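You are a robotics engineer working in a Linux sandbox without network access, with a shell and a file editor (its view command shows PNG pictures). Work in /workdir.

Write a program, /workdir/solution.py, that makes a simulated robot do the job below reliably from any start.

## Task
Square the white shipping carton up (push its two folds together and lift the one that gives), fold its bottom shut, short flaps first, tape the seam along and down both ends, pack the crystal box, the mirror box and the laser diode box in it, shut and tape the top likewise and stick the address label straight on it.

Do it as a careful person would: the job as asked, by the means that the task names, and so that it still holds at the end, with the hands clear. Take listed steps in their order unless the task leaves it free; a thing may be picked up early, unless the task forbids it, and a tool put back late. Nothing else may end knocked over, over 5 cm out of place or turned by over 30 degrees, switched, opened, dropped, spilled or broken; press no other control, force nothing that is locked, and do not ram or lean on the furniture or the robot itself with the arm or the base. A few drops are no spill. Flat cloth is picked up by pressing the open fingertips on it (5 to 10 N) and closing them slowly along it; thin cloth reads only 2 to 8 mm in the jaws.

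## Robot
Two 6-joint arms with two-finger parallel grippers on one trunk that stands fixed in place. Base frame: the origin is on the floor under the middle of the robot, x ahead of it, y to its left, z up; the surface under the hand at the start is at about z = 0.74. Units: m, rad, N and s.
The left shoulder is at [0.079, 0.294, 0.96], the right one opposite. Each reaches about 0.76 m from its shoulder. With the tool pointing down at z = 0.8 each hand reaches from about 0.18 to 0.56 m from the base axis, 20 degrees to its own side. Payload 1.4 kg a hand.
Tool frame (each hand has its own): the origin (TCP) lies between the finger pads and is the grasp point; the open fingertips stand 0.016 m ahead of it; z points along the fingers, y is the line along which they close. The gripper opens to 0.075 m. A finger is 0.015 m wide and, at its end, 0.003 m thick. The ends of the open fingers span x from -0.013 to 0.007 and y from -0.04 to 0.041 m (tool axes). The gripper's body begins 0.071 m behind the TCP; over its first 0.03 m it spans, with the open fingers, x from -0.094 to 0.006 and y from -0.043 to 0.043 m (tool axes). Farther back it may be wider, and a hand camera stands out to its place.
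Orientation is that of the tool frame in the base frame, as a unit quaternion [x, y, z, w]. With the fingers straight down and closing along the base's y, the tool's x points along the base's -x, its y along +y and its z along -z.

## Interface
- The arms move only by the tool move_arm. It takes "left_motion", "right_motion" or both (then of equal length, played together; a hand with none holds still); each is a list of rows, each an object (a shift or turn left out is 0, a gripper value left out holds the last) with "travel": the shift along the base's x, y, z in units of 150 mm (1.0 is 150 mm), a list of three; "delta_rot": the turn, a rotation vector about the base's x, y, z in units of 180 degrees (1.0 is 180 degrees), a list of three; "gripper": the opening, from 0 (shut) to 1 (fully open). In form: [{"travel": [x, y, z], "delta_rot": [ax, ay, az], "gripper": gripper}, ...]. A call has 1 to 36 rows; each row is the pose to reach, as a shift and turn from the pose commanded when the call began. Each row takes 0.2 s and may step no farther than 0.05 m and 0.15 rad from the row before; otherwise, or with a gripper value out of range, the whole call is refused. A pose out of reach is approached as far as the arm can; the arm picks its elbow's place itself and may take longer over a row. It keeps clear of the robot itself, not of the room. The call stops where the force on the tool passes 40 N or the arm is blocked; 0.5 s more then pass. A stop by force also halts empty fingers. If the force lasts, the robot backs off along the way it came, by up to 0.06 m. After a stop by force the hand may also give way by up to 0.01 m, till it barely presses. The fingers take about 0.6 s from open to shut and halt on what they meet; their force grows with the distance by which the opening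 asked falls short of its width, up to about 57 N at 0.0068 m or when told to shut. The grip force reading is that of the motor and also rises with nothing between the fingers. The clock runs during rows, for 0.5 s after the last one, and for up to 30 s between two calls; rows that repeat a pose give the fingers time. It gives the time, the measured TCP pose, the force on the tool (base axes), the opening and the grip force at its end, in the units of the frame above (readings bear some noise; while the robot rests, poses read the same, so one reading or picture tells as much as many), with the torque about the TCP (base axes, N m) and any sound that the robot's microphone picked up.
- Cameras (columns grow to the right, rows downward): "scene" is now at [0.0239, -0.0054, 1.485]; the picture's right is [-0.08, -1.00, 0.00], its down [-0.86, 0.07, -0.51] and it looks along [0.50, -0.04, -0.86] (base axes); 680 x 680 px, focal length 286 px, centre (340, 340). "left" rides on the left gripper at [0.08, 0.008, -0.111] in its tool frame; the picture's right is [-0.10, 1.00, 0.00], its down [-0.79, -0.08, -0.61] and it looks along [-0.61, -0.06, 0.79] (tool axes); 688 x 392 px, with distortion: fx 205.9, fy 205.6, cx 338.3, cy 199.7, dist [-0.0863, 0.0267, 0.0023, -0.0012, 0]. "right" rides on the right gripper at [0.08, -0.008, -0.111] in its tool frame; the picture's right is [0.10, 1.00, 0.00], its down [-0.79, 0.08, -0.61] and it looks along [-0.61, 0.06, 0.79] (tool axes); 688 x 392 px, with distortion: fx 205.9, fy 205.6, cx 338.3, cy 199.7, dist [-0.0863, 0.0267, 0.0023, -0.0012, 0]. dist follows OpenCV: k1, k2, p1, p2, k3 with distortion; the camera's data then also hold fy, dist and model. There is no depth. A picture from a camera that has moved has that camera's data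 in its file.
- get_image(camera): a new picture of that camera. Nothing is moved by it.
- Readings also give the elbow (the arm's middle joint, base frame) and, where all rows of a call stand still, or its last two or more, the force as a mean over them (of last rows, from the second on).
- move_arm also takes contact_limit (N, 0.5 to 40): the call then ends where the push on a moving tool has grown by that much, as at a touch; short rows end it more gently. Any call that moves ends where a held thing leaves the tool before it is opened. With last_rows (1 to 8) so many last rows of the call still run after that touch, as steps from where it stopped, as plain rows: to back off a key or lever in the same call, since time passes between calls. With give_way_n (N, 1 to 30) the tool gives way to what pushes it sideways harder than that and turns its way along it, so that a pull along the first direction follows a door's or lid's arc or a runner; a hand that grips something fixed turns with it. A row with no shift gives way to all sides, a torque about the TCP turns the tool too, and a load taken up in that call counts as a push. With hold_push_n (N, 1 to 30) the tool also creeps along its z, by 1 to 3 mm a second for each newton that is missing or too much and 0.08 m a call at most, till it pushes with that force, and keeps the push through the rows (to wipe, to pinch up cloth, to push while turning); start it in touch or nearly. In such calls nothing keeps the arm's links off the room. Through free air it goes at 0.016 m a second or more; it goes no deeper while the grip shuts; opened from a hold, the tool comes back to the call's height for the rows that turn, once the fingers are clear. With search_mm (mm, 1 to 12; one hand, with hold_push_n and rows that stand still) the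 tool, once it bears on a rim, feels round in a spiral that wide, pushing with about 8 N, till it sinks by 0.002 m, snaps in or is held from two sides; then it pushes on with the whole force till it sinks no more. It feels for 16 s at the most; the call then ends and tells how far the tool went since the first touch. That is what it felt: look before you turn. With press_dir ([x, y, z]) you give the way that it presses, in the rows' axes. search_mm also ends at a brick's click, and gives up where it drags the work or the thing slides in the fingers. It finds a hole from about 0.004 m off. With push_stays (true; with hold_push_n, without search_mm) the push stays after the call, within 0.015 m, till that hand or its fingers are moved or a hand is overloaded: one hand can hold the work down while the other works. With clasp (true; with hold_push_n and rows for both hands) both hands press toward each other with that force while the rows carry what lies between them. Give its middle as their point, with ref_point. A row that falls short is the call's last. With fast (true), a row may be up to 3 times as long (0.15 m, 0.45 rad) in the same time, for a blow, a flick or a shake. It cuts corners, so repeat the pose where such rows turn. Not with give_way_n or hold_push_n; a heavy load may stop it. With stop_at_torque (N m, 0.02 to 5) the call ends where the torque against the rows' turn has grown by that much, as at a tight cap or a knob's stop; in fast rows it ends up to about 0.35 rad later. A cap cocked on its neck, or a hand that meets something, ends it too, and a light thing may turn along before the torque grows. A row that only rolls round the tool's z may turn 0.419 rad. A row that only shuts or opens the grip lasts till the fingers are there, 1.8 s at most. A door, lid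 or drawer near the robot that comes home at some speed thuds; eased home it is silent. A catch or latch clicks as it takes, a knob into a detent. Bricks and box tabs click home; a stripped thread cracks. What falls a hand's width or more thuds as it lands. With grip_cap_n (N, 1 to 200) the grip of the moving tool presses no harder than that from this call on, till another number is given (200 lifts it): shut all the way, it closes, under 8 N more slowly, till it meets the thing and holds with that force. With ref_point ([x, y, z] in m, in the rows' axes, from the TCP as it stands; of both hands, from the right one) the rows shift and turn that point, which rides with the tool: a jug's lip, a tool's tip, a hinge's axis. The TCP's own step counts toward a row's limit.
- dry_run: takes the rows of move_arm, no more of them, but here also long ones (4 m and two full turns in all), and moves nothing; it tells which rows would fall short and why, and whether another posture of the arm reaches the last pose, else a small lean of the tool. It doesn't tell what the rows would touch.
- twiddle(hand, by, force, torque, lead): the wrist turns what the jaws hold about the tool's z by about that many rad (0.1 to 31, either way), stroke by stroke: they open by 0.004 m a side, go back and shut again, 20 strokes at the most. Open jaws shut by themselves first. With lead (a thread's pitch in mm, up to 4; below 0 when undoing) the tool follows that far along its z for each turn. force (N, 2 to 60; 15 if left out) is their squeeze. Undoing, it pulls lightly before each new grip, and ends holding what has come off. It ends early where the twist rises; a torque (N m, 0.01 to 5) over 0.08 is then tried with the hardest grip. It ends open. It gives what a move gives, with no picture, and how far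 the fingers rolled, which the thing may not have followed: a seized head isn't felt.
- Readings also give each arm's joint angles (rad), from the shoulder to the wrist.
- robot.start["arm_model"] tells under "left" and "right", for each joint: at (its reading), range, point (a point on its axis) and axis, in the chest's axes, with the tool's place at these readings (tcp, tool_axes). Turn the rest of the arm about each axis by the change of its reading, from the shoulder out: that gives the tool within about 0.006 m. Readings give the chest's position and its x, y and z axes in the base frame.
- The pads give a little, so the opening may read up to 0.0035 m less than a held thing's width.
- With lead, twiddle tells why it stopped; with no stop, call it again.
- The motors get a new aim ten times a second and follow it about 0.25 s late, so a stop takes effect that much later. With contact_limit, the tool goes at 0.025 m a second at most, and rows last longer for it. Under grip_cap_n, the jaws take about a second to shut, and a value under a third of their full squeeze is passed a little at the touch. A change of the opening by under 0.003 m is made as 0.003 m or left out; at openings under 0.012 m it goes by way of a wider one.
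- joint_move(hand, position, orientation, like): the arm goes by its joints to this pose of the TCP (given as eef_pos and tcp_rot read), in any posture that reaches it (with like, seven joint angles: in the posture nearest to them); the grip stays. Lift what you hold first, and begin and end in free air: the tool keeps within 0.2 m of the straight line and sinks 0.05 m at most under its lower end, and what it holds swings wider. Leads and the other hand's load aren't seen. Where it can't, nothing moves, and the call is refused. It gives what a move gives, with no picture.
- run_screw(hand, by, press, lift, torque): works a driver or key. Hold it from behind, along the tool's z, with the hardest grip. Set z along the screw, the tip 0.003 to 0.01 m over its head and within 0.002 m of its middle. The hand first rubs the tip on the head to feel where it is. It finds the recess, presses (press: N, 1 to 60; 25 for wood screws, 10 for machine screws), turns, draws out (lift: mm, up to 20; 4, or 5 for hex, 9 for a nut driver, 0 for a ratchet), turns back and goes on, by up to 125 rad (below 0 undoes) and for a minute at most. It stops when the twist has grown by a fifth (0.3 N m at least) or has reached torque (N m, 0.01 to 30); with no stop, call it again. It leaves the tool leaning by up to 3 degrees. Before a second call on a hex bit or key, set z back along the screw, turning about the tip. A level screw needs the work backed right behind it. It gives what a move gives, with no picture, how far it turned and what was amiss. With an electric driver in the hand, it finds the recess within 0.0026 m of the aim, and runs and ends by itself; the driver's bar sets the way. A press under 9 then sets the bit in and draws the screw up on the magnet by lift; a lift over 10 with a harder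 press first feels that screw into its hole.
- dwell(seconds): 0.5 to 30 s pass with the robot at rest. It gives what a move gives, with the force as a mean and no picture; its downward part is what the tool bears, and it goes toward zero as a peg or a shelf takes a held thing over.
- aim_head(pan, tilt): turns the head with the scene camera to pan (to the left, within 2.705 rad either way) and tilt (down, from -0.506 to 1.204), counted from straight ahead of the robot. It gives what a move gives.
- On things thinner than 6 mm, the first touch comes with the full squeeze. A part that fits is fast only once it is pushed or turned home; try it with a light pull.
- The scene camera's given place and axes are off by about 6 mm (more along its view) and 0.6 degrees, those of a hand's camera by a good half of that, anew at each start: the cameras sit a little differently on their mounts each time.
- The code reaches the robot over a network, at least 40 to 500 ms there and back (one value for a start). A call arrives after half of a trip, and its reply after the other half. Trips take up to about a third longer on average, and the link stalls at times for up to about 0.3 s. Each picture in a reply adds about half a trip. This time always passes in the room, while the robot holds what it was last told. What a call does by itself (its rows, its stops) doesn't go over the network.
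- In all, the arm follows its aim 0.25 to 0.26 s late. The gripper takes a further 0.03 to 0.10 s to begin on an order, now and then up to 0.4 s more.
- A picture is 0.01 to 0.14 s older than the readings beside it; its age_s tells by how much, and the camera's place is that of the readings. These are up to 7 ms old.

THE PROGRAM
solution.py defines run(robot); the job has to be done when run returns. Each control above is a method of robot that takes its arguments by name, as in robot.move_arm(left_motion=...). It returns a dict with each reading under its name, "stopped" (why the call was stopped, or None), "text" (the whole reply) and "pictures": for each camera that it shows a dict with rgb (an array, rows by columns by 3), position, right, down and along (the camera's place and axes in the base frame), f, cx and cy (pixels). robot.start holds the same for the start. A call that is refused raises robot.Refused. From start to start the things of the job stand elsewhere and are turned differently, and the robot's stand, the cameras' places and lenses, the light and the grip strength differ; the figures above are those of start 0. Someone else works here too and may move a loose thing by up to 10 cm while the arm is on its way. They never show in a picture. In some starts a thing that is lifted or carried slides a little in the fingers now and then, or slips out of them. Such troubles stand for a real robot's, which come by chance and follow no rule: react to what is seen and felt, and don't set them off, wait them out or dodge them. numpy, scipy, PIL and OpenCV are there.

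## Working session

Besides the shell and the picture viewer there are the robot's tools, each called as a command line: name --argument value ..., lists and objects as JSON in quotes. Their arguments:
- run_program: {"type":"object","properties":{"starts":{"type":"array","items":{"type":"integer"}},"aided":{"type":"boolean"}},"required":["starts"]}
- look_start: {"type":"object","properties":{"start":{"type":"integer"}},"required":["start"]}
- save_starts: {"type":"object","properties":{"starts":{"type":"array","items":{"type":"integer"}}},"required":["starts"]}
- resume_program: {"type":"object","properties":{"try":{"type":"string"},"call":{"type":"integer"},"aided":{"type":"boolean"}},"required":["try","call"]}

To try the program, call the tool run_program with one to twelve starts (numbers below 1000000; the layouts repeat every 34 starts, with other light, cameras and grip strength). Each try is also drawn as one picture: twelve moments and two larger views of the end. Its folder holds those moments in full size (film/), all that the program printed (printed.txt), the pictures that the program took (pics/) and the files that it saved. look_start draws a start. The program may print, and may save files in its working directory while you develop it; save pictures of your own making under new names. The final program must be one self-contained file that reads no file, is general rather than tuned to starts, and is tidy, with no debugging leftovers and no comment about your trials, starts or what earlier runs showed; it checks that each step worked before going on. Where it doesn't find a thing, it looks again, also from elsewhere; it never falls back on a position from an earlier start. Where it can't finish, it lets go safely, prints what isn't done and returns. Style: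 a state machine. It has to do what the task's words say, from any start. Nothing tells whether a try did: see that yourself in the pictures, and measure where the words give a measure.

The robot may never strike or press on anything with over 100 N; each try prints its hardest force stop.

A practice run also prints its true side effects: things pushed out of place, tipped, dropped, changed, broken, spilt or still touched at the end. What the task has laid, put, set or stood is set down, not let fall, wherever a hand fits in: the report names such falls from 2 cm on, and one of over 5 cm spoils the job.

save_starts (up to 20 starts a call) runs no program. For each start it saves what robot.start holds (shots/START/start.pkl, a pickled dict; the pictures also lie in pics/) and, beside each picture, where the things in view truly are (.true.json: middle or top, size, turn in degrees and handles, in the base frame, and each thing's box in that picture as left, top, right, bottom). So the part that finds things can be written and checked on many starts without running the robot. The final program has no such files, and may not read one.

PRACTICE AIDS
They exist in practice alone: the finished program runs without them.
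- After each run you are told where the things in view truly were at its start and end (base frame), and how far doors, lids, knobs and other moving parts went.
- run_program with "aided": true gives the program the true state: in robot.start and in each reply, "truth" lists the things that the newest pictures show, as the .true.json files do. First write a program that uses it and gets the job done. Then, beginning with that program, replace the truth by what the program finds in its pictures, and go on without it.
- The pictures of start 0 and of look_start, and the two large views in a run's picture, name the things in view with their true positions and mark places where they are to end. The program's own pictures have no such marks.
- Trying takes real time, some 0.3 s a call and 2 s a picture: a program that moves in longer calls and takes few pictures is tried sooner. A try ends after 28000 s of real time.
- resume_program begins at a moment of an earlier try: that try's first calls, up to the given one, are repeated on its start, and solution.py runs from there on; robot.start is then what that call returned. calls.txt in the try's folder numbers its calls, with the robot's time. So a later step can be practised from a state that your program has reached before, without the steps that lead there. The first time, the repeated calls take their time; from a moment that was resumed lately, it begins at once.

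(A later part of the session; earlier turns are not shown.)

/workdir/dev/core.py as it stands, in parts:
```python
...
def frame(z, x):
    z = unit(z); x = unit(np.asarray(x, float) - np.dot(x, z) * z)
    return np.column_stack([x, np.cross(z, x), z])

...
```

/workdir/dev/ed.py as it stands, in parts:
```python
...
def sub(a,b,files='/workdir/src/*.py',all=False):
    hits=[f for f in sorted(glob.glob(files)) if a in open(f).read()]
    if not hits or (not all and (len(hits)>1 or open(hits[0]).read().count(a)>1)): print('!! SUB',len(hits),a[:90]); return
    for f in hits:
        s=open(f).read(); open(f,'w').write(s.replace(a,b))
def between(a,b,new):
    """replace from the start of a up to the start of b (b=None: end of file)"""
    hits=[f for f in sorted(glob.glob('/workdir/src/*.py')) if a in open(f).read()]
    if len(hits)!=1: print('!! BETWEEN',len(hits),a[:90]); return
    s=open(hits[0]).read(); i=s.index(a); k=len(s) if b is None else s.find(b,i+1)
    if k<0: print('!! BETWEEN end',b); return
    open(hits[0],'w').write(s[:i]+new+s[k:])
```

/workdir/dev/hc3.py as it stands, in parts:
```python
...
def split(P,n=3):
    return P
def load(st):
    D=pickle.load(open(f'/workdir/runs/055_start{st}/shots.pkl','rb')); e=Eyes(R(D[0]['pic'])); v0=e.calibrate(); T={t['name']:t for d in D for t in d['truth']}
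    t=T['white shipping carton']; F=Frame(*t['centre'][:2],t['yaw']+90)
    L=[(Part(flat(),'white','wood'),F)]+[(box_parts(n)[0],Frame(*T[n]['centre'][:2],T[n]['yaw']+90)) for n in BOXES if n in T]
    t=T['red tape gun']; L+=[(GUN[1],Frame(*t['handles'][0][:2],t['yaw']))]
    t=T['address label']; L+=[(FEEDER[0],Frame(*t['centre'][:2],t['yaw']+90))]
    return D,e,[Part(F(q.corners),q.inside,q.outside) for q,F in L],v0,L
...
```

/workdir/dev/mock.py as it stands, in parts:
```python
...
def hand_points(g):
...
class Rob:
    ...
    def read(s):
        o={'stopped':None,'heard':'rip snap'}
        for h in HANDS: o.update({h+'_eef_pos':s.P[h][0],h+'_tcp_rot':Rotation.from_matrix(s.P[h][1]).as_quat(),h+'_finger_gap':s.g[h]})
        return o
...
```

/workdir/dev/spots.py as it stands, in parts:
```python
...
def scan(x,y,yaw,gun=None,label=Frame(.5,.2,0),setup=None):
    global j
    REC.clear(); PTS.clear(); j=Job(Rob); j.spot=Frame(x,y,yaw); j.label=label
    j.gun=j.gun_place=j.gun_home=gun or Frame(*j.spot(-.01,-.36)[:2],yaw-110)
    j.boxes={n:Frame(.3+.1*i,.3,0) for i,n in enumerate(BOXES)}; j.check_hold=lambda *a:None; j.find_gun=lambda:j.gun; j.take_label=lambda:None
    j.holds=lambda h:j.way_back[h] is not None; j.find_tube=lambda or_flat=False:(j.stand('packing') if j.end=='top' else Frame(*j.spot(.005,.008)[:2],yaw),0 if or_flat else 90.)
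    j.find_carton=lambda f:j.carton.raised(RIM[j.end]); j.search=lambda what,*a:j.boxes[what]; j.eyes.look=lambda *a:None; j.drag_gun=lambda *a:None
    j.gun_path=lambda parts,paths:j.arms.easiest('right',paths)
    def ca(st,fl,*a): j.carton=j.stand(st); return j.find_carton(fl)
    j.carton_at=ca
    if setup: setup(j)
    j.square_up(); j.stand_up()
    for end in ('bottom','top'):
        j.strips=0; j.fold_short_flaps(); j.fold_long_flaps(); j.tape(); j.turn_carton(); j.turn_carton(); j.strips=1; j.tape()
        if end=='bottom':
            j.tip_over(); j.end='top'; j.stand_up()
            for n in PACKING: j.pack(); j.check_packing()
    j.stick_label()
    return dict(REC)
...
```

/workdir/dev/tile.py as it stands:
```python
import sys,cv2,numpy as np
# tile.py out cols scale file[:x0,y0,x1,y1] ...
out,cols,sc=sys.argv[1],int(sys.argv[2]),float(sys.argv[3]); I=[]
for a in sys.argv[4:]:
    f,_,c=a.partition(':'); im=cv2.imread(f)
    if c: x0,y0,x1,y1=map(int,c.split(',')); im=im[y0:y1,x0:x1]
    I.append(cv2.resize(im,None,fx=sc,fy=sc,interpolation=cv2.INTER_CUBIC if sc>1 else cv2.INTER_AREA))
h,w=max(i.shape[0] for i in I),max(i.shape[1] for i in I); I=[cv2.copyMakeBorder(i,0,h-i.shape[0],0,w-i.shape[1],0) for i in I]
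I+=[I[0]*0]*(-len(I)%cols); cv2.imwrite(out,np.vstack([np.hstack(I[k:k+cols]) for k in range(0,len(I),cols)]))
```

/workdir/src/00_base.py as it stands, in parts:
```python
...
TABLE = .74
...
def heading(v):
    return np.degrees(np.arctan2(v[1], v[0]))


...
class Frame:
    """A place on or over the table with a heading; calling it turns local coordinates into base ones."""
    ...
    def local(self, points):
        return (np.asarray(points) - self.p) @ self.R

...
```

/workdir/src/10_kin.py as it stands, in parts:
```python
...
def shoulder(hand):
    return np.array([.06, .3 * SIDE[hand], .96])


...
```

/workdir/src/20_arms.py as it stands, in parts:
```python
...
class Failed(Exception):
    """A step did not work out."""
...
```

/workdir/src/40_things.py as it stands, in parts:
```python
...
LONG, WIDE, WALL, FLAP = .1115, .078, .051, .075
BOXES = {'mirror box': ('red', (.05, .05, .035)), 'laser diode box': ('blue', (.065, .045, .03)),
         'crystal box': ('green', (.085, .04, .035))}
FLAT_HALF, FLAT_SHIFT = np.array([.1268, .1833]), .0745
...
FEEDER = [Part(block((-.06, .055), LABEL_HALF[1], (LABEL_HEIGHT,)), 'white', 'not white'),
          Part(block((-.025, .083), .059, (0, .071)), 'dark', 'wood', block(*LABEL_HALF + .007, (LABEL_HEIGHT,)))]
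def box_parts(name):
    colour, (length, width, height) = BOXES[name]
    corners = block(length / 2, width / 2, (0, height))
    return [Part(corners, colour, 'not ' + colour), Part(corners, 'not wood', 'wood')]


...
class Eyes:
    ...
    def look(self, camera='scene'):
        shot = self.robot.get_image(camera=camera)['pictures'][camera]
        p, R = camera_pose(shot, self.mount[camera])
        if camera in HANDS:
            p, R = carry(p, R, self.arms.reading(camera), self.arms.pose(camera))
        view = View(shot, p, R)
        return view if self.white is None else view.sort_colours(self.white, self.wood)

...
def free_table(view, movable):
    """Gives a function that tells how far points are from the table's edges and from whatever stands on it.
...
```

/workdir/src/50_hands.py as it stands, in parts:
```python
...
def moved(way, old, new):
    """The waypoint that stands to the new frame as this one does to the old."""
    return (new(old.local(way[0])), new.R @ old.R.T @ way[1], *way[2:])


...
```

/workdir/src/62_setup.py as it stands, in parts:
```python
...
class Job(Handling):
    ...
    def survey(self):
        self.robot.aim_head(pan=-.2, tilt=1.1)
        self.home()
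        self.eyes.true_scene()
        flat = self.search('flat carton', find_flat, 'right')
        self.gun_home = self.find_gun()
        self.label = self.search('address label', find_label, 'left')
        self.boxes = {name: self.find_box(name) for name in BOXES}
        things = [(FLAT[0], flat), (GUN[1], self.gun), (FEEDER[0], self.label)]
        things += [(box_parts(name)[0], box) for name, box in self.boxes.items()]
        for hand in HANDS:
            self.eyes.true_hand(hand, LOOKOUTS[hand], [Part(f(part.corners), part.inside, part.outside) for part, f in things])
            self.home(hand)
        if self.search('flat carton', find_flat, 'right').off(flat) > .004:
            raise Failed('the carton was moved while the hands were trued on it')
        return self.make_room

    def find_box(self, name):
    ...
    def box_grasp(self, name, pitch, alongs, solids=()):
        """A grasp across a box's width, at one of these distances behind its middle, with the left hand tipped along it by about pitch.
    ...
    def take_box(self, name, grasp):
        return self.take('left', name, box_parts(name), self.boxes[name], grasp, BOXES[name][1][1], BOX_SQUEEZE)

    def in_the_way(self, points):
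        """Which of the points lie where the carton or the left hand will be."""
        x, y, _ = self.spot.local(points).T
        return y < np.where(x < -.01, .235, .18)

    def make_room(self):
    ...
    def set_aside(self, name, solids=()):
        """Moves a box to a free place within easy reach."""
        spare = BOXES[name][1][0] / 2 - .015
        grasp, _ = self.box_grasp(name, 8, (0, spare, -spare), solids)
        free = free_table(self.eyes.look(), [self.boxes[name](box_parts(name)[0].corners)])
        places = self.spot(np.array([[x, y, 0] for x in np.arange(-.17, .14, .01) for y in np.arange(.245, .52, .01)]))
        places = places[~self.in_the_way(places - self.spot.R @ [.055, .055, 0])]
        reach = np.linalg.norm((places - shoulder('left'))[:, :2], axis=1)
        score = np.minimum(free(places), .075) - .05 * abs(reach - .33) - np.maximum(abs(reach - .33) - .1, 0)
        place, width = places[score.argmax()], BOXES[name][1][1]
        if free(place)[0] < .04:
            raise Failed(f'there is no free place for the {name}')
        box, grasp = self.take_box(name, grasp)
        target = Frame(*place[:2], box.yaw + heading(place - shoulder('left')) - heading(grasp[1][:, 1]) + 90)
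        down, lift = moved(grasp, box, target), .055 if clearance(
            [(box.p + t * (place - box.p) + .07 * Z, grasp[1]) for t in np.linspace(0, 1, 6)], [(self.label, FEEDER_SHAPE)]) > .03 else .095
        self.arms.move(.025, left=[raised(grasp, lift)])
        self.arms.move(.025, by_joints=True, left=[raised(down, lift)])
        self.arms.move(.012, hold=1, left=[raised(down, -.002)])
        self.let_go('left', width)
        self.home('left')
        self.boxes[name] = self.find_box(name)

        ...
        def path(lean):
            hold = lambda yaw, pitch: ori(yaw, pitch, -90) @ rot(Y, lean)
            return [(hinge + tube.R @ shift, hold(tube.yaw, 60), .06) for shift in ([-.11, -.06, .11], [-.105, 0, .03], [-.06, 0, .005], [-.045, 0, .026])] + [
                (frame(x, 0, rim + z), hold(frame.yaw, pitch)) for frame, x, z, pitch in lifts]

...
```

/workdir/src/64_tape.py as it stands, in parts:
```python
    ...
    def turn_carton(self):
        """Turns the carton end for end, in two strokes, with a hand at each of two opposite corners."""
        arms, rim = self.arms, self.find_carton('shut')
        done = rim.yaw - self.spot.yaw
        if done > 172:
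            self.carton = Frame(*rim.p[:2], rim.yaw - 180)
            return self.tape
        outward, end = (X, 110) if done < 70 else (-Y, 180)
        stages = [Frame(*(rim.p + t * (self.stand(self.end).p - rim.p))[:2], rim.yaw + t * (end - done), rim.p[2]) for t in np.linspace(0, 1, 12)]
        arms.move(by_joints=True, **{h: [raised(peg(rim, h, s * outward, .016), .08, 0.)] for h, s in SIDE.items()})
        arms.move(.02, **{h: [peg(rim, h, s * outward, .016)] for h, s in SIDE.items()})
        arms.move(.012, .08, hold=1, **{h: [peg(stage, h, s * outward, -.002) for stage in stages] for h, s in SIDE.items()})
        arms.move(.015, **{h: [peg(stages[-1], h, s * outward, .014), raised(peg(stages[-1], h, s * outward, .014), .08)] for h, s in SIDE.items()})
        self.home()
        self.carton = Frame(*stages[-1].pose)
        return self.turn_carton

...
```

```bash
cd /workdir && cat src/40_things.py
```

```text
# ---------------------------------------------------------------- the things

PLATFORM = block((-.0705, .1555), .4047, (.893,))
BODY = [(Frame(0, 0, 0, 0), block((-.1, .172), .42, (0, .857)))]
LONG, WIDE, WALL, FLAP = .1115, .078, .051, .075
BOXES = {'mirror box': ('red', (.05, .05, .035)), 'laser diode box': ('blue', (.065, .045, .03)),
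         'crystal box': ('green', (.085, .04, .035))}
FLAT_HALF, FLAT_SHIFT = np.array([.1268, .1833]), .0745
FLAT = [Part(block(*FLAT_HALF, (.0075,)) - block(0, FLAT_HALF[1], (0,))[:, 1:2] * .016 * Z, 'white', 'wood')]
FINGERS = [np.array([[.005, -.001, .016], [.005, .0025, .016], [-.035, 0, -.02], [.006, .0095, -.02]]) * [1, side, 1]
           + side * OPEN / 2 * Y for side in (1, -1)]
HAND_LINE = np.array([(.095, 0, -.1), (.095, .02, -.1), (.006, .043, -.1), (.006, .064, -.055), (.006, .05, -.02), (.007, .041, .016),
                      (-.013, .041, .016), (-.045, .04, -.02), (-.07, .042, -.045), (-.094, .043, -.071), (-.094, 0, -.071)])
HAND_SHAPE = np.concatenate([np.linspace(HAND_LINE[:-1], HAND_LINE[1:], 5).reshape(-1, 3) * [1, side, 1] for side in (1, -1)])
CAMERA_SHAPE = np.array([[x, y, z] for x, z in ((.097, -.098), (.118, -.122), (.085, -.15)) for y in (-.03, 0, .03)])
GUN_SHAPE = block((-.06, .25), (-.045, .085), (0, .058))
FEEDER_SHAPE = block((-.06, .085), .06, (0, .076))
GUN = [Part(block((-.058, .07), (-.008, .012), (.013, .041)), 'red', 'not red'),
       Part(disc(.13, .029, .039, (.05,)), 'red', 'not red')]
OVERTURNED_GUN = [Part(block((-.058, .058), (-.012, .008), (.015, .043)), 'red', 'not red'),
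                  Part(np.array([[.058, .012, .055], [.058, -.04, .055], [.155, -.04, .055], [.232, .035, .055]]), 'grey', 'not grey')]
LABEL_HALF, LABEL_HEIGHT = np.array([.057, .038]), .075
FEEDER = [Part(block((-.06, .055), LABEL_HALF[1], (LABEL_HEIGHT,)), 'white', 'not white'),
          Part(block((-.025, .083), .059, (0, .071)), 'dark', 'wood', block(*LABEL_HALF + .007, (LABEL_HEIGHT,)))]


def box_parts(name):
    colour, (length, width, height) = BOXES[name]
    corners = block(length / 2, width / 2, (0, height))
    return [Part(corners, colour, 'not ' + colour), Part(corners, 'not wood', 'wood')]


def gun_on_edge(pitch):
    """The tape gun's handle and roll as it stands on the roll, with its nose raised by pitch and its plate toward -y."""
    handle, roll = ((shape - [.13, .029, .029]) @ (rot(Y, -pitch) @ rot(X, -90)).T
                    for shape in (GUN[0].corners, disc(.13, .029, .056, (.006, .054))))
    shift = .056 * Z - handle.mean(0) * X
    return [Part(handle + shift, 'red', 'not red'), Part(roll + shift, 'tape', 'not tape')]


def lying_parts(bottom_shut):
    """The carton on a long wall; once its bottom is shut, that end is toward +x."""
    return [Part(block((-WALL - FLAP, WALL + (.003 if bottom_shut else FLAP)), LONG, (.002, 2 * WIDE - .002)), 'white', 'wood')]


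def standing_parts(rim, flaps):
    """The carton with its upper hinges at height rim; its upper flaps are 'up', 'long ones up', 'loose' or 'shut'."""
    body, whole = block(WIDE, LONG, (0, rim)), block(WIDE, LONG, (0, rim + FLAP))
    if flaps == 'up':
        return [Part(np.r_[block(WIDE, LONG - .001, (0, rim)), block(WIDE - .003, LONG - .003, (rim + FLAP - .001,))], 'white', 'wood')]
    if flaps == 'long ones up':
        long_flaps = [block((side * (WIDE - .003),) * 2, LONG - .004, (rim, rim + FLAP - .001)) for side in (1, -1)]
        return [Part(shape, 'white', 'wood', block(WIDE, LONG - .01, (.02, rim + FLAP - .015))) for shape in (body, *long_flaps)]
    return [Part(body, 'white', 'wood', whole if flaps == 'loose' else None)]


def carry(p, R, old, new):
    """Where a pose gets to that rides with a tool from its old pose to a new one."""
    return new[0] + new[1] @ old[1].T @ (p - old[0]), new[1] @ old[1].T @ R


class Eyes:
    """Takes pictures. The scene camera is trued on the robot's own platform, and the hands on what that camera sees."""

    def __init__(self, robot, arms):
        self.robot, self.arms, self.white, self.wood = robot, arms, None, None
        self.mount = {camera: np.zeros(6) for camera in ('scene', *HANDS)}

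    def look(self, camera='scene'):
        shot = self.robot.get_image(camera=camera)['pictures'][camera]
        p, R = camera_pose(shot, self.mount[camera])
        if camera in HANDS:
            p, R = carry(p, R, self.arms.reading(camera), self.arms.pose(camera))
        view = View(shot, p, R)
        return view if self.white is None else view.sort_colours(self.white, self.wood)

    def true_hand(self, hand, lookouts, landmarks):
        """Finds the arm's error and its camera's mount from how the landmarks and the fingers look from several poses."""
        cases = []
        for way in lookouts:
            self.arms.move(by_joints=True, hold=1, **{hand: [(*way, OPEN)]})
            view, (p, R) = self.look(hand), self.arms.reading(hand)

            def room(v, view=view, said=(p, R), q=joints(hand, p, R)):
                place, axes = tool_pose(hand, q + v[:6])
                return view.as_from(*carry(*camera_pose(view.shot, v[9:]), said, (place + v[6:9], axes)))

            cases += [(view, landmarks, room), (view, [Part(p + finger @ R.T, 'dark', 'not dark') for finger in FINGERS],
                                                lambda v, view=view: view.as_from(*camera_pose(view.shot, v[9:])))]
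        values, share = fit(cases, np.zeros(15), np.repeat([.015, .07, .015, .004, .005], 3), (30, 18, 12, 8, 5, 3, 2.5))
        if share < .22:
            raise Failed(f"the {hand} hand's pictures don't agree with the scene camera's")
        self.arms.error[hand], self.mount[hand] = values[:9], values[9:]
        self.arms.slacken(hand)

    def true_scene(self):
        """Finds the scene camera's mount and learns the colours of the card and the table; gives the picture it took."""
        self.white = None
        view = self.look()
        mount, share = fit([(view, [Part(PLATFORM, 'any', 'any')], lambda v: view.as_from(*camera_pose(view.shot, v)))],
                           np.zeros(6), [.006, .006, .012, .01, .01, .01], (12, 6, 3, 2.5))
        if share > .45:
            self.mount['scene'], view = mount, View(view.shot, *camera_pose(view.shot, mount))
        spots = np.array([[x, y, TABLE] for x in np.arange(.3, .58, .01) for y in np.arange(-.45, .3, .01)])
        rgb = sample(view.rgb, view.px(spots))
        r, g, b = rgb.T + 1
        wood = rgb[(b < .6 * r) & (g > .55 * r) & (g < .88 * r)]
        white = rgb[(b > .66 * r) & (b < 1.1 * r) & (g > np.median(wood[:, 1]))] if len(wood) else []
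        if min(len(wood), len(white)) < 20:
            raise Failed('the table with the carton is not in view')
        self.white, self.wood = np.median(white, axis=0), np.median(wood, axis=0)
        return view.sort_colours(self.white, self.wood)


def find_flat(view):
    """The flat carton's middle, its x across the flaps and its y toward the upper layer's short panel."""
    found = [view.locate(FLAT, Frame(*point[:2], 0), .06, range(0, 180, 6), .012, 4.)
             for _, point in view.patches('white', TABLE, .02)[:4]]
    if not found or max(share for _, share in found) < .6:
        found.append(view.locate(FLAT, Frame(.42, -.15, 0), .25, range(0, 180, 6), .012, 4.))
    frame, share = max(found, key=lambda f: f[1])
    if share < .35:
        return None
    slit = []
    for side in (1, -1):
        strip = [[x, side * y, .01] for y in np.arange(.018, .052, .002) for x in np.r_[-.115:-.06:.006, .06:.115:.006]]
        grey = sample(view.rgb, view.px(frame(strip)))[:, 1].reshape(17, -1).mean(1)
        slit.append(np.median(grey) - grey.min())
    guess = [*frame.p[:2], wrap(frame.yaw + (0 if slit[0] > slit[1] else 180))]
    return Frame(*fit([(view, FLAT, lambda v: Frame(*v))], guess, [.03, .03, 15], (3, 2.5))[0])


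def find_tube(view, near, bottom_shut):
    """The carton lying on a long wall: the middle of that wall, and the angle to which the end walls are raised."""
    def place(v):
        return lambda points: Frame(*v[:3])(points + points[:, 2:] * [0, -cos(v[3]), sin(v[3]) - 1])

    def fitted(opening):
        sheared = Part(place([0, 0, 0, opening])(parts[0].corners) - TABLE * Z, 'white', 'wood')
        start, _ = view.locate([sheared], near, .15, range(-36, 37, 6), .01, 4.)
        return fit([(view, parts, place)], [*start.pose, opening], [.03, .03, 15, 20], (9, 6, 4, 2.5))

    parts = lying_parts(bottom_shut)
    values, share = max(map(fitted, (90,) if bottom_shut else (90, 68, 46, 24)), key=lambda found: found[1])
    top = sample(view.rgb, view.px(place(values)(spread((-.1, .035), .085, 2 * WIDE))))[:, 1]
    even = np.percentile(top, 10) > .82 * np.percentile(top, 90)
    return (Frame(*values[:3]), values[3]) if share > .3 and even and not is_flat(view, near) else None


def is_flat(view, near):
    return view.locate(FLAT, near, .2, range(-36, 37, 6), .012, 4.)[1] > .55


def find_carton(view, near, rim, flaps, loose):
    """The middle of the standing carton, and the angle between its walls, which may vary as long as it is loose."""
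    def place(v):
        return lambda points: Frame(*v[:3])(points + points[:, :1] * [sin(v[3]) - 1, -cos(v[3]), 0] * loose)

    parts = standing_parts(rim, flaps)
    start, _ = view.locate(parts, near, .13, range(-42, 43, 6), .008, 3.)
    values, share = max((fit([(view, parts, place)], [*start.pose, a], [.03, .03, 15, 20], (8, 6, 4, 2.5))
                         for a in ((60, 75, 90) if loose else (90,))), key=lambda fitted: fitted[1])
    return (Frame(*values[:3]), values[3]) if share > .3 else None


def find_box(view, name, gun):
    colour, (length, width, height) = BOXES[name]
    found = [view.locate(box_parts(name), Frame(*point[:2], 0), .03, range(0, 180, 10), .004, 1.5)
             for area, point in view.patches(colour, TABLE + .7 * height, 2e-4, ['left'])
             if area < 2 * length * width and np.linalg.norm(gun.local(point) * [.45, 1, 0] - [.025, .01, 0]) > .06][:5]
    frame, share = max(found, key=lambda f: f[1], default=(None, 0))
    return frame if share > .45 else None


def shows_inside(view, carton, name):
    """Whether a box's colour shows through the opening of the upright carton."""
    return view.share(BOXES[name][0], carton(spread(WIDE - .005, LONG - .005, (.01, .04)))) > .005


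def find_gun(view):
    """The middle of the tape gun's handle, with x toward its head, and the parts that it shows."""
    best, most = None, .45
    for parts in (GUN, OVERTURNED_GUN, *map(gun_on_edge, (22, 35, -52))):
        for _, point in view.patches('red', TABLE + parts[0].corners[:, 2].mean() + .012, .0012)[:3]:
            frame, share = view.locate(parts, Frame(*point[:2], 0), .05, range(0, 360, 8), .007, 2.)
            if share > most:
                best, most = (frame, parts), share
        if most > .78:
            break
    return best


def find_label(view):
    """The label on its feeder, with x from its free end into the feeder."""
    found = [view.locate(FEEDER, Frame(*point[:2], 0), .03, range(0, 360, 8), .005, 2.)
             for area, point in view.patches('white', TABLE + LABEL_HEIGHT, .002) if area < .015][:5]
    frame, share = max(found, key=lambda f: f[1], default=(None, 0))
    return frame if share > .45 else None



def refine(view, parts, frame):
    """The frame of a thing that is expected at about this one, or None if it isn't there. Glare may wash its colour out."""
    for shown in (parts, [Part(part.corners, 'not wood', 'any') for part in parts]):
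        pose, share = fit([(view, shown, lambda v: Frame(*v))], frame.pose, [.015, .015, 8], (14, 8, 4, 2.5))
        if share > .35 and Frame(*pose).off(frame) < .025:
            return Frame(*pose)
    return None


def refit_held(view, parts, tool, held):
    """The place and axes, in the tool's frame, of a thing that may have slid between the pads; None if it isn't there."""
    def pose(v):
        return turn(v[3:]) @ held[0] + v[:3], turn(v[3:]) @ held[1]

    def place(v):
        p, R = pose(v)
        return lambda points: tool[0] + (p + points @ R.T) @ tool[1].T

    values, share = max((fit([(view, parts, place)], [0, 0, 0, 0, pivot, 0], [.01, .002, .008, .02, .15, .02], (16, 10, 6, 4, 2.5))
                         for pivot in (-.15, 0, .15)), key=lambda fitted: fitted[1])
    return pose(values) if share > .25 else None


def free_table(view, movable):
    """Gives a function that tells how far points are from the table's edges and from whatever stands on it.

    What lies within the movable sets of corners counts as bare table.
    """
    shades = np.log(cv2.GaussianBlur(view.rgb, (0, 0), 1.2) + 8)
    even = np.linalg.norm(cv2.morphologyEx(shades, cv2.MORPH_GRADIENT, np.ones((3, 3))), axis=2) < .15
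    _, labels = cv2.connectedComponents((even & (view.colours['bare'] > .4)).astype(np.uint8), connectivity=4)
    grid = np.stack(np.meshgrid(np.arange(-.4, 1., .005), np.arange(-1., .8, .005), [TABLE], indexing='ij'), -1)[:, :, 0]
    pixels = np.clip(view.px(grid).round().astype(int), 0, np.array(labels.shape[::-1]) - 1)
    near = labels[pixels[130:220, 100:260, 1], pixels[130:220, 100:260, 0]]
    bare = (labels == np.bincount(near[near > 0]).argmax()).astype(np.uint8)
    table = cv2.fillConvexPoly(np.zeros_like(bare), cv2.convexHull(cv2.findNonZero(bare)), 1)
    for corners in movable:
        hull = cv2.convexHull(view.px(corners).astype(np.int32))
        cv2.polylines(cv2.fillConvexPoly(bare, hull, 1), [hull], True, 1, 18)
    bare = cv2.morphologyEx(bare, cv2.MORPH_CLOSE, np.ones((5, 5))) & table
    distance = .005 * cv2.distanceTransform(bare[pixels[..., 1], pixels[..., 0]], cv2.DIST_L2, 5)
    return lambda points: sample(distance, ((np.reshape(points, (-1, 3)) - grid[0, 0]) / .005)[:, 1::-1])


def clearance(path, solids):
    """How far the open hand stays from solids, each a frame and its corners, at the waypoints of a path."""
    shape = HAND_SHAPE if solids is BODY else np.r_[HAND_SHAPE, CAMERA_SHAPE]
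    points = np.concatenate([p + shape @ R.T for p, R, *_ in path])
    return min((np.maximum(corners.min(0) - frame.local(points), frame.local(points) - corners.max(0)).max(1).min()
                for frame, corners in solids), default=1.)
```

```bash
cd /workdir && sed -i "s/j.gun_path=lambda parts,paths/j.set_aside=lambda *a:None; j.gun_path=lambda parts,paths/" dev/spots.py && timeout 550 python3 dev/spots.py .38,-.105,0 .365,-.105,0 .38,-.16,-10 .37,-.19,-20 .36,-.19,-30 2>&1 | tail -20; ls; ls runs 2>/dev/null | tail -3; ls shots | head -50 | tr '\n' ' '
```

```text
base [(('shut_flaps:1471', 'b', 'r'), 2, 'pi+'), (('tip_over:1582', 'b', 'r'), 5, 'ya+'), (('tip_over:1583', 'b', 'r'), 5, 'ya+'), (('tip_over:1584', 'b', 'r'), 5, 'ya+'), (('tip_over:1589', 'b', 'r'), 2, 'pi+'), (('take:865', 't', 'l'), -6, 'el-'), (('bend:1376', 't', 'l'), 4, 'pi-'), (('fold_long_flaps:1430', 't', 'l'), 4, 'pi-')]
.38,-.105,0 bend.tlpi--1 fold_long.tlpi--1
.365,-.105,0 bend.tlpi--3 fold_long.tlpi--4
.38,-.16,-10 fold_shor.blel--9 turn_cart.blel--1 pack.tlel--7 fold_shor.tlel--10 turn_cart.tlel--6
.37,-.19,-20 fold_shor.blel--25 fold_long.blel--20 fold_long.brro+-3 fold_long.blya-1 roll.blel--2 tape.blel--8 turn_cart.blel--21 turn_cart.brro+-1 tip_over.blel--17 pack.tlel--16 fold_shor.tlel--25 fold_long.tlel--12 roll.tlel--7 tape.tlel--7 turn_cart.tlel--24 stick_lab.tlel--21
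.36,-.19,-30 square_up.brro+-5 fold_shor.blel--31 fold_long.blel--57 fold_long.brro+-18 fold_long.blpi+-60 shut_flap.blpi+0 shut_flap.blel--3 tape.blel--32 roll.blel--23 turn_cart.blel--29 turn_cart.brro+-21 tip_over.brbody1 tip_over.blpi+-13 tip_over.blel--55 pack.tlel--11 fold_shor.tlel--28 fold_shor.trbody-2 fold_long.tlel--46 fold_long.trro+-5 fold_long.tlro+-3 fold_long.tlya--1 fold_long.tlpi+-32 shut_flap.tlel--1 tape.tlel--27 roll.tlel--24 turn_cart.tlel--30 turn_cart.trro+-3 turn_cart.trbody-4 stick_lab.tlel--40
__pycache__
dev
pics
runs
shots
solution.py
src
start0
tab.py
130_start57
131_start57
132_start57
0 1 10 11 12 13 14 15 16 17 18 19 2 20 21 22 23 24 25 26 27 28 29 3 30 31 32 33 4 5 6 7 8 9 
```

```bash
cd /workdir && ls shots/2/pics shots/33/pics && python3 dev/tile.py /tmp/a.png 2 1.2 shots/2/pics/000_scene.png:0,100,680,560 shots/33/pics/000_scene.png:0,100,680,560; python3 - <<'E'
import json
for s in (2,33):
    d=json.load(open(f'/workdir/shots/{s}/pics/000_scene.true.json'))
    for t in (d if isinstance(d,list) else d.get('things',d)):
        print(s,{k:v for k,v in t.items() if k not in('box',)} if isinstance(t,dict) else t)
E
```

```text
shots/2/pics:
000_left.json
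000_left.png
000_left.true.json
000_right.json
000_right.png
000_right.true.json
000_scene.json
000_scene.png
000_scene.true.json

shots/33/pics:
000_left.json
000_left.png
000_left.true.json
000_right.json
000_right.png
000_right.true.json
000_scene.json
000_scene.png
000_scene.true.json
2 {'name': 'crystal box', 'centre': [0.487, 0.108, 0.757], 'size': [0.04, 0.085, 0.035], 'yaw': 2.0, 'tilt': 0, 'foot_top_z': [0.74, 0.775]}
2 {'name': 'white shipping carton inside', 'top': [0.414, -0.269, 0.818], 'size': [0.208, 0.138], 'yaw': -132.0}
2 {'name': 'mirror box', 'centre': [0.476, -0.053, 0.757], 'size': [0.05, 0.05, 0.035], 'yaw': -175.0, 'tilt': 0, 'foot_top_z': [0.74, 0.775]}
2 {'name': 'laser diode box', 'centre': [0.346, -0.086, 0.755], 'size': [0.045, 0.065, 0.03], 'yaw': -66.0, 'tilt': 0, 'foot_top_z': [0.74, 0.77]}
2 {'name': 'address label', 'centre': [0.57, -0.101, 0.815], 'size': [0.076, 0.114, 0.0], 'yaw': -139.0, 'tilt': 0, 'foot_top_z': [0.814, 0.816]}
2 {'name': 'white shipping carton back bottom flap', 'centre': [0.281, -0.351, 0.751], 'handles': [[0.235, -0.357, 0.751]], 'moves': 'turns', 'axis': [-0.67, -0.74, 0.0], 'pivot': [0.31, -0.376, 0.751], 'now': 0.0, 'shut_open': [90.0, 0.0]}
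2 {'name': 'white shipping carton front bottom flap', 'centre': [0.382, -0.239, 0.742], 'handles': [[0.383, -0.193, 0.742]], 'moves': 'turns', 'axis': [0.67, 0.74, 0.0], 'pivot': [0.41, -0.265, 0.742], 'now': 0.0, 'shut_open': [90.0, 0.0]}
2 {'name': 'white shipping carton right bottom flap', 'centre': [0.261, -0.379, 0.744], 'handles': [[0.255, -0.342, 0.744]], 'moves': 'turns', 'axis': [0.67, 0.74, -0.03], 'pivot': [0.289, -0.405, 0.744], 'now': -0.0, 'shut_open': [90.0, 0.0]}
2 {'name': 'white shipping carton back wall', 'centre': [0.347, -0.41, 0.751], 'moves': 'turns', 'axis': [-0.74, 0.67, 0.0], 'pivot': [0.274, -0.492, 0.749], 'now': 178.0, 'shut_open': [90.0, 0.0]}
2 {'name': 'white shipping carton left bottom flap', 'centre': [0.408, -0.216, 0.748], 'handles': [[0.37, -0.214, 0.749]], 'moves': 'turns', 'axis': [-0.67, -0.74, 0.03], 'pivot': [0.436, -0.241, 0.748], 'now': 0.0, 'shut_open': [90.0, 0.0]}
2 {'name': 'white shipping carton left wall', 'centre': [0.471, -0.273, 0.748], 'moves': 'turns', 'axis': [-0.74, 0.67, 0.0], 'pivot': [0.421, -0.328, 0.749], 'now': 2.0, 'shut_open': [90.0, 0.0]}
2 {'name': 'white shipping carton back top flap', 'centre': [0.413, -0.47, 0.751], 'handles': [[0.435, -0.489, 0.751]], 'moves': 'turns', 'axis': [0.67, 0.74, 0.0], 'pivot': [0.385, -0.444, 0.751], 'now': 0.0, 'shut_open': [90.0, 0.0]}
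2 {'name': 'white shipping carton front top flap', 'centre': [0.514, -0.358, 0.742], 'handles': [[0.536, -0.378, 0.742]], 'moves': 'turns', 'axis': [-0.67, -0.74, 0.0], 'pivot': [0.485, -0.333, 0.742], 'now': 0.0, 'shut_open': [90.0, 0.0]}
2 {'name': 'white shipping carton left top flap', 'centre': [0.534, -0.329, 0.748], 'handles': [[0.556, -0.349, 0.748]], 'moves': 'turns', 'axis': [0.67, 0.74, -0.03], 'pivot': [0.506, -0.304, 0.748], 'now': 0.0, 'shut_open': [90.0, 0.0]}
2 {'name': 'label feeder', 'centre': [0.587, -0.12, 0.777], 'size': [0.12, 0.118, 0.075], 'yaw': -139.0, 'tilt': 0, 'foot_top_z': [0.74, 0.815]}
2 {'name': 'leaflet', 'centre': [0.446, -0.637, 0.873], 'size': [0.42, 0.193, 0.265], 'yaw': -136.0, 'tilt': 0, 'foot_top_z': [0.74, 1.005]}
33 {'name': 'crystal box', 'centre': [0.469, -0.038, 0.757], 'size': [0.04, 0.085, 0.035], 'yaw': -64.0, 'tilt': 0, 'foot_top_z': [0.74, 0.775]}
33 {'name': 'white shipping carton inside', 'top': [0.355, -0.165, 0.818], 'size': [0.208, 0.138], 'yaw': -160.0}
33 {'name': 'mirror box', 'centre': [0.407, 0.016, 0.757], 'size': [0.05, 0.05, 0.035], 'yaw': 141.0, 'tilt': 0, 'foot_top_z': [0.74, 0.775]}
33 {'name': 'laser diode box', 'centre': [0.551, 0.163, 0.755], 'size': [0.045, 0.065, 0.03], 'yaw': 34.0, 'tilt': 0, 'foot_top_z': [0.74, 0.77]}
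33 {'name': 'address label', 'centre': [0.615, -0.052, 0.815], 'size': [0.076, 0.114, 0.0], 'yaw': -114.0, 'tilt': 0, 'foot_top_z': [0.814, 0.816]}
33 {'name': 'white shipping carton back wall', 'centre': [0.23, -0.258, 0.751], 'moves': 'turns', 'axis': [-0.34, 0.94, 0.0], 'pivot': [0.127, -0.296, 0.749], 'now': 178.0, 'shut_open': [90.0, 0.0]}
33 {'name': 'white shipping carton back top flap', 'centre': [0.261, -0.342, 0.751], 'handles': [[0.271, -0.37, 0.751]], 'moves': 'turns', 'axis': [0.94, 0.34, 0.0], 'pivot': [0.247, -0.306, 0.751], 'now': 0.0, 'shut_open': [90.0, 0.0]}
33 {'name': 'white shipping carton left wall', 'centre': [0.404, -0.195, 0.748], 'moves': 'turns', 'axis': [-0.34, 0.94, 0.0], 'pivot': [0.333, -0.221, 0.749], 'now': 2.0, 'shut_open': [90.0, 0.0]}
33 {'name': 'white shipping carton front top flap', 'centre': [0.401, -0.29, 0.742], 'handles': [[0.412, -0.318, 0.742]], 'moves': 'turns', 'axis': [-0.94, -0.34, 0.0], 'pivot': [0.388, -0.254, 0.742], 'now': 0.0, 'shut_open': [90.0, 0.0]}
33 {'name': 'white shipping carton back bottom flap', 'centre': [0.199, -0.175, 0.751], 'handles': [[0.156, -0.159, 0.751]], 'moves': 'turns', 'axis': [-0.94, -0.34, 0.0], 'pivot': [0.213, -0.211, 0.751], 'now': 0.0, 'shut_open': [90.0, 0.0]}
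33 {'name': 'white shipping carton left top flap', 'centre': [0.433, -0.274, 0.748], 'handles': [[0.443, -0.302, 0.748]], 'moves': 'turns', 'axis': [0.94, 0.34, -0.03], 'pivot': [0.42, -0.239, 0.748], 'now': 0.0, 'shut_open': [90.0, 0.0]}
33 {'name': 'white shipping carton front bottom flap', 'centre': [0.34, -0.123, 0.742], 'handles': [[0.363, -0.083, 0.742]], 'moves': 'turns', 'axis': [0.94, 0.34, 0.0], 'pivot': [0.353, -0.159, 0.742], 'now': 0.0, 'shut_open': [90.0, 0.0]}
33 {'name': 'white shipping carton left bottom flap', 'centre': [0.374, -0.115, 0.748], 'handles': [[0.342, -0.095, 0.749]], 'moves': 'turns', 'axis': [-0.94, -0.34, 0.03], 'pivot': [0.388, -0.151, 0.748], 'now': 0.0, 'shut_open': [90.0, 0.0]}
33 {'name': 'white shipping carton right bottom flap', 'centre': [0.168, -0.191, 0.744], 'handles': [[0.18, -0.155, 0.744]], 'moves': 'turns', 'axis': [0.94, 0.34, -0.03], 'pivot': [0.181, -0.227, 0.744], 'now': -0.0, 'shut_open': [90.0, 0.0]}
33 {'name': 'red tape gun', 'centre': [0.175, -0.482, 0.769], 'size': [0.307, 0.125, 0.058], 'yaw': -16.0, 'tilt': 0, 'foot_top_z': [0.74, 0.798], 'handles': [[0.08, -0.474, 0.769]]}
33 {'name': 'leaflet', 'centre': [0.54, -0.514, 0.873], 'size': [0.42, 0.193, 0.265], 'yaw': -135.0, 'tilt': 0, 'foot_top_z': [0.74, 1.005]}
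```

View /tmp/a.png

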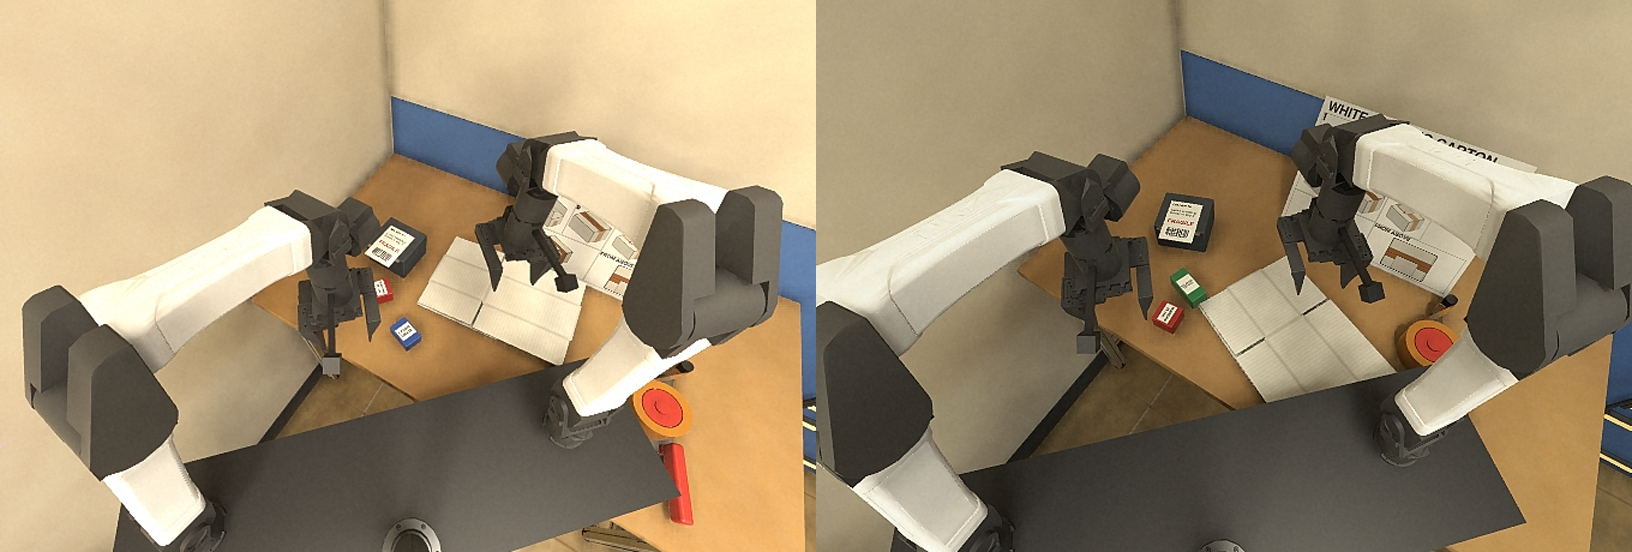

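```bash
cd /workdir && cat > dev/keep.py <<'E'
exec(open('/workdir/dev/spots.py').read().split("if __name__")[0])
x0=float(sys.argv[1]); scan(x0,-.105,0)
P=[];W=[]
for k,h,p,R,g in PTS:
    if k[0].split(':')[0] in ('take','pack','take_label','let_go','fingers','stick_label','check_packing','take_gun') : continue
    q=p+hand_points(g)@R.T; P.append(q); W+=[k[0][:2]]*len(q)
P=np.concatenate(P); W=np.array(W)
print('lowest hand point (mm over the table) ; rows y, cols x (base)')
xs=np.arange(.26,.62,.03); print('     '+' '.join(f'{x:5.2f}' for x in xs))
for y in np.arange(.22,-.03,-.02):
    o=[]
    for x in xs:
        m=(abs(P[:,0]-x)<.018)&(abs(P[:,1]-y)<.013)
        o.append(f'{(P[m,2].min()-TABLE)*1e3:3.0f}{W[m][P[m,2].argmin()]}' if m.any() and P[m,2].min()<TABLE+.075 else '    .')
    print(f'{y:4.2f} '+' '.join(o))
E
python3 dev/keep.py .365; sed -n 1,60p dev/lib.py | cut -c1-220; cat dev/build.py
```

```text
lowest hand point (mm over the table) ; rows y, cols x (base)
      0.26  0.29  0.32  0.35  0.38  0.41  0.44  0.47  0.50  0.53  0.56  0.59
0.22     .     .     .  64ti     .     .     .     .     .     .     .     .
0.20     .     .     .  59ti     .     .     .     .     .     .     .     .
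0.18     .     .     .  57ti  75ti     .     .     .     .     .     .     .
0.16     .     .  71fo  70ti  75ti     .     .     .     .     .     .     .
0.14     .     .  71fo     .     .     .     .     .     .     .     .     .
0.12     .  53sq  61sq  49sq  65sq  73sq     .     .     .     .     .     .
0.10  74sq  32sq  32sq  49sq  51sq     .     .     .     .     .     .     .
0.08  44sq  41sq  27sq  29sq  40sq     .     .     .     .     .     .     .
0.06  75sq  56sq  17sq  17sq  26sq     .     .     .     .     .     .     .
0.04  67sq  68sq  12sq  -2sq  -2sq     .     .     .     .     .     .     .
0.02     .     .  22sq  -8sq  -2sq     .     .     .     .     .     .     .
0.00     .     .  74tu  74tu  73tu  73tu  73tu     .     .     .     .     .
-0.02     .     .  74tu  74tu  70ta  73tu  72tu  72tu  72tu     .     .     .
import glob,sys,pickle
exec(''.join(open(f).read() for f in sorted(glob.glob('/workdir/src/[0-5]*.py'))))
log=lambda *a:None
def views(run,cam='scene'):
    d=sorted(glob.glob(f'/workdir/runs/{run}'))[-1]; M=pickle.load(open(d+'/memo.pkl','rb'))[-1]; E=M['eyes']
    for i,p in enumerate(pickle.load(open(d+'/pics.pkl','rb'))):
        if p['cam']!=cam or p['who'].startswith('survey') or '<survey' in p['who']: continue
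        P,R=camera_pose(p['pic'],E['mount'][cam])
        if cam!='scene':
            rd=np.array(p['read'][cam+'_eef_pos']),Rotation.from_quat(p['read'][cam+'_tcp_rot']).as_matrix(); e=M['arms']['error'][cam]
            a,b=tool_pose(cam,joints(cam,*rd)+e[:6]); p['tool']=(a+e[6:],b); P,R=carry(P,R,rd,p['tool'])
        yield i,View(p['pic'],P,R).sort_colours(E['white'],E['wood']),p
import json,re
def run_view(run,name):
    """a scene picture of a run, from its pics folder"""
    d=sorted(glob.glob(f'/workdir/runs/{run}'))[-1]; E=pickle.load(open(d+'/memo.pkl','rb'))[-1]['eyes']
    shot=json.load(open(f'{d}/pics/{name}.json')); shot['rgb']=cv2.imread(f'{d}/pics/{name}.png')[...,::-1]
    return View(shot,*camera_pose(shot,E['mount'][name.split('_')[1]])).sort_colours(E['white'],E['wood'])
def job_of(run,k=1):
    d=sorted(glob.glob(f'/workdir/runs/{run}'))[-1]; return pickle.load(open(d+'/memo.pkl','rb'))[k]['job']
import os
def pic_after(run,call):
    """the name of the first picture taken after a call"""
    d=sorted(glob.glob(f'/workdir/runs/{run}'))[-1]
    calls=[int(l.split()[0]) for l in open(d+'/calls.txt') if 'get_image' in l]
    pics=sorted({f[:-4] for f in os.listdir(d+'/pics') if f.endswith('.png')},key=lambda f:int(f.split('_')[0]))[-len(calls):]
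    return next((p for c,p in zip(calls,pics) if c>call),None)
"""build.py [final] [stop=state,end,strips] [keep] [resume=RUN:state[:nth]]"""
import sys,glob,re,pickle,base64,py_compile
src=''.join(open(f).read() for f in sorted(glob.glob('/workdir/src/*.py'))); A=dict((a.split('=')+[''])[:2] for a in sys.argv[1:])
if 'final' not in A:
    states=sorted(set(re.findall(r'(?:return|else|state =) self\.(\w+)(?![\w(\[.])',src))&set(re.findall(r'def (\w+)\(self\):',src))|{'survey'}); res=None
    stop=(A['stop'].split(',')+['bottom',0][len(A['stop'].split(','))-1:]) if 'stop' in A else None
    if stop: stop[2]=int(stop[2])
    if 'resume' in A:
        r=A['resume'].split(':'); d=glob.glob(f'/workdir/runs/{r[0]}')[0]; M=[m for m in pickle.load(open(d+'/memo.pkl','rb')) if m['state']==r[1]]; m=M[int(r[2]) if len(r)>2 else 0]; m['state']=A.get('as',m['state'])
        res=base64.b64encode(pickle.dumps(m)).decode(); print('resume',r[0],'call',m['call'])
    src+=f'\nSTATES={states}\nSTOP={stop}\nKEEP={"keep" in A}\nRESUME={res!r}\n'+open('/workdir/dev/harness.py').read()
open('/workdir/solution.py','w').write(src); py_compile.compile('/workdir/solution.py',doraise=True)
```

```bash
cd /workdir && cat > /tmp/e.py <<'E'
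import sys; sys.path.insert(0,'dev')
from ed import *
sub('''        return y < np.where(x < -.01, .235, .18)
''','''        return y < np.select([x < .02, x < .15], [.225, .172], .1)

    def short_of_feeder(self, frame, half):
        """The frame, drawn toward the robot as far as a rectangle of these half sizes needs to pass a feeder that stands behind it."""
        feeder = np.concatenate([self.label(np.linspace(part.corners, part.corners[:, None], 12).reshape(-1, 3)) for part in FEEDER])
        for back in np.arange(0, .06, .002):
            place = Frame(frame.p[0] - back, frame.p[1], frame.yaw, frame.p[2])
            if not (abs(place.local(feeder)[:, :2]) < half).all(1).any():
                return place
        return frame
''')
between("        spare = BOXES[name][1][0] / 2 - .015","        down, lift = moved(grasp, box, target)",'''        (length, width, _), corners = BOXES[name][1], box_parts(name)[0].corners
        grasp, _ = self.box_grasp(name, 8, (0, length / 2 - .015, .015 - length / 2), solids)
        box = self.boxes[name]
        free, askew = free_table(self.eyes.look(), [box(corners)]), box.yaw - heading(grasp[1][:, 1]) + 90
        outline = np.r_[corners, box.local(grasp[0] + np.outer([-1, 1], grasp[1][:, 1]) * (width / 2 + .012))]

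        def worth(place):
            room, stretch = free(place(outline)).min(), abs(np.linalg.norm((place.p - shoulder('left'))[:2]) - .33)
            return room > .008, min(room, .04) - .05 * stretch - max(stretch - .1, 0) / 2

        points = self.spot(np.array([[x, y, 0] for x in np.arange(-.17, .26, .01) for y in np.arange(.13, .52, .01)]))
        places = [Frame(*p[:2], askew + heading(p - shoulder('left')) + angle) for p in points[free(points) > .03] for angle in (0, -25, 25)]
        target = max((f for f in places if not self.in_the_way(f(corners) - [.008, .008, 0]).any()), key=worth, default=None)
        if target is None or not worth(target)[0]:
            raise Failed(f'there is no free place for the {name}')
        box, grasp = self.take_box(name, grasp)
''')
sub("t * (place - box.p) + .07 * Z","t * (target.p - box.p) + .07 * Z")
sub('''            raise Failed('the carton was moved while the hands were trued on it')
''','''            raise Failed('the carton was moved while the hands were trued on it')
        self.spot = self.short_of_feeder(self.spot, (FLAT_HALF[0] + .012, .06))
''')
sub('''rim.p[2]) for t in np.linspace(0, 1, 12)]
''','''rim.p[2]) for t in np.linspace(0, 1, 12)]
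        stages = [self.short_of_feeder(stage, (WIDE + .006, LONG + .006)) for stage in stages]
''')
E
cat dev/ed.py; python3 /tmp/e.py; grep -n "def set_aside" -A32 src/62_setup.py | tail -14; grep -n "def block" -A16 src/30_view.py
```

```text
import glob
def sub(a,b,files='/workdir/src/*.py',all=False):
    hits=[f for f in sorted(glob.glob(files)) if a in open(f).read()]
    if not hits or (not all and (len(hits)>1 or open(hits[0]).read().count(a)>1)): print('!! SUB',len(hits),a[:90]); return
    for f in hits:
        s=open(f).read(); open(f,'w').write(s.replace(a,b))
def between(a,b,new):
    """replace from the start of a up to the start of b (b=None: end of file)"""
    hits=[f for f in sorted(glob.glob('/workdir/src/*.py')) if a in open(f).read()]
    if len(hits)!=1: print('!! BETWEEN',len(hits),a[:90]); return
    s=open(hits[0]).read(); i=s.index(a); k=len(s) if b is None else s.find(b,i+1)
    if k<0: print('!! BETWEEN end',b); return
    open(hits[0],'w').write(s[:i]+new+s[k:])
108-            [(box.p + t * (target.p - box.p) + .07 * Z, grasp[1]) for t in np.linspace(0, 1, 6)], [(self.label, FEEDER_SHAPE)]) > .03 else .095
109-        self.arms.move(.025, left=[raised(grasp, lift)])
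110-        self.arms.move(.025, by_joints=True, left=[raised(down, lift)])
111-        self.arms.move(.012, hold=1, left=[raised(down, -.002)])
112-        self.let_go('left', width)
113-        self.home('left')
114-        self.boxes[name] = self.find_box(name)
115-
116-    def find_gun(self):
117-        """Finds the tape gun, and lays it on its plate if it has fallen otherwise."""
118-        for _ in range(4):
119-            self.gun, parts = self.search('tape gun', find_gun, 'right')
120-            if parts is GUN:
121-                return self.gun
14:def block(x, y, z):
15-    """The corners of a box with the given ranges; a single number is a half width."""
16-    x, y = ((-v, v) if np.isscalar(v) else v for v in (x, y))
17-    return np.array([[a, b, c] for a in x for b in y for c in z], float)
18-
19-
20-def spread(x, y, z):
21-    """Points spread evenly through a block."""
22-    corners = block(x, y, np.ravel(z))
23-    return corners.min(0) + np.ptp(corners, axis=0) * np.array(list(np.ndindex(6, 6, 6))) / 5
24-
25-
26-def disc(x, y, radius, heights):
27-    return np.array([[x + radius * cos(a), y + radius * sin(a), z] for a in range(0, 360, 20) for z in heights])
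28-
29-
30-class Part:
```

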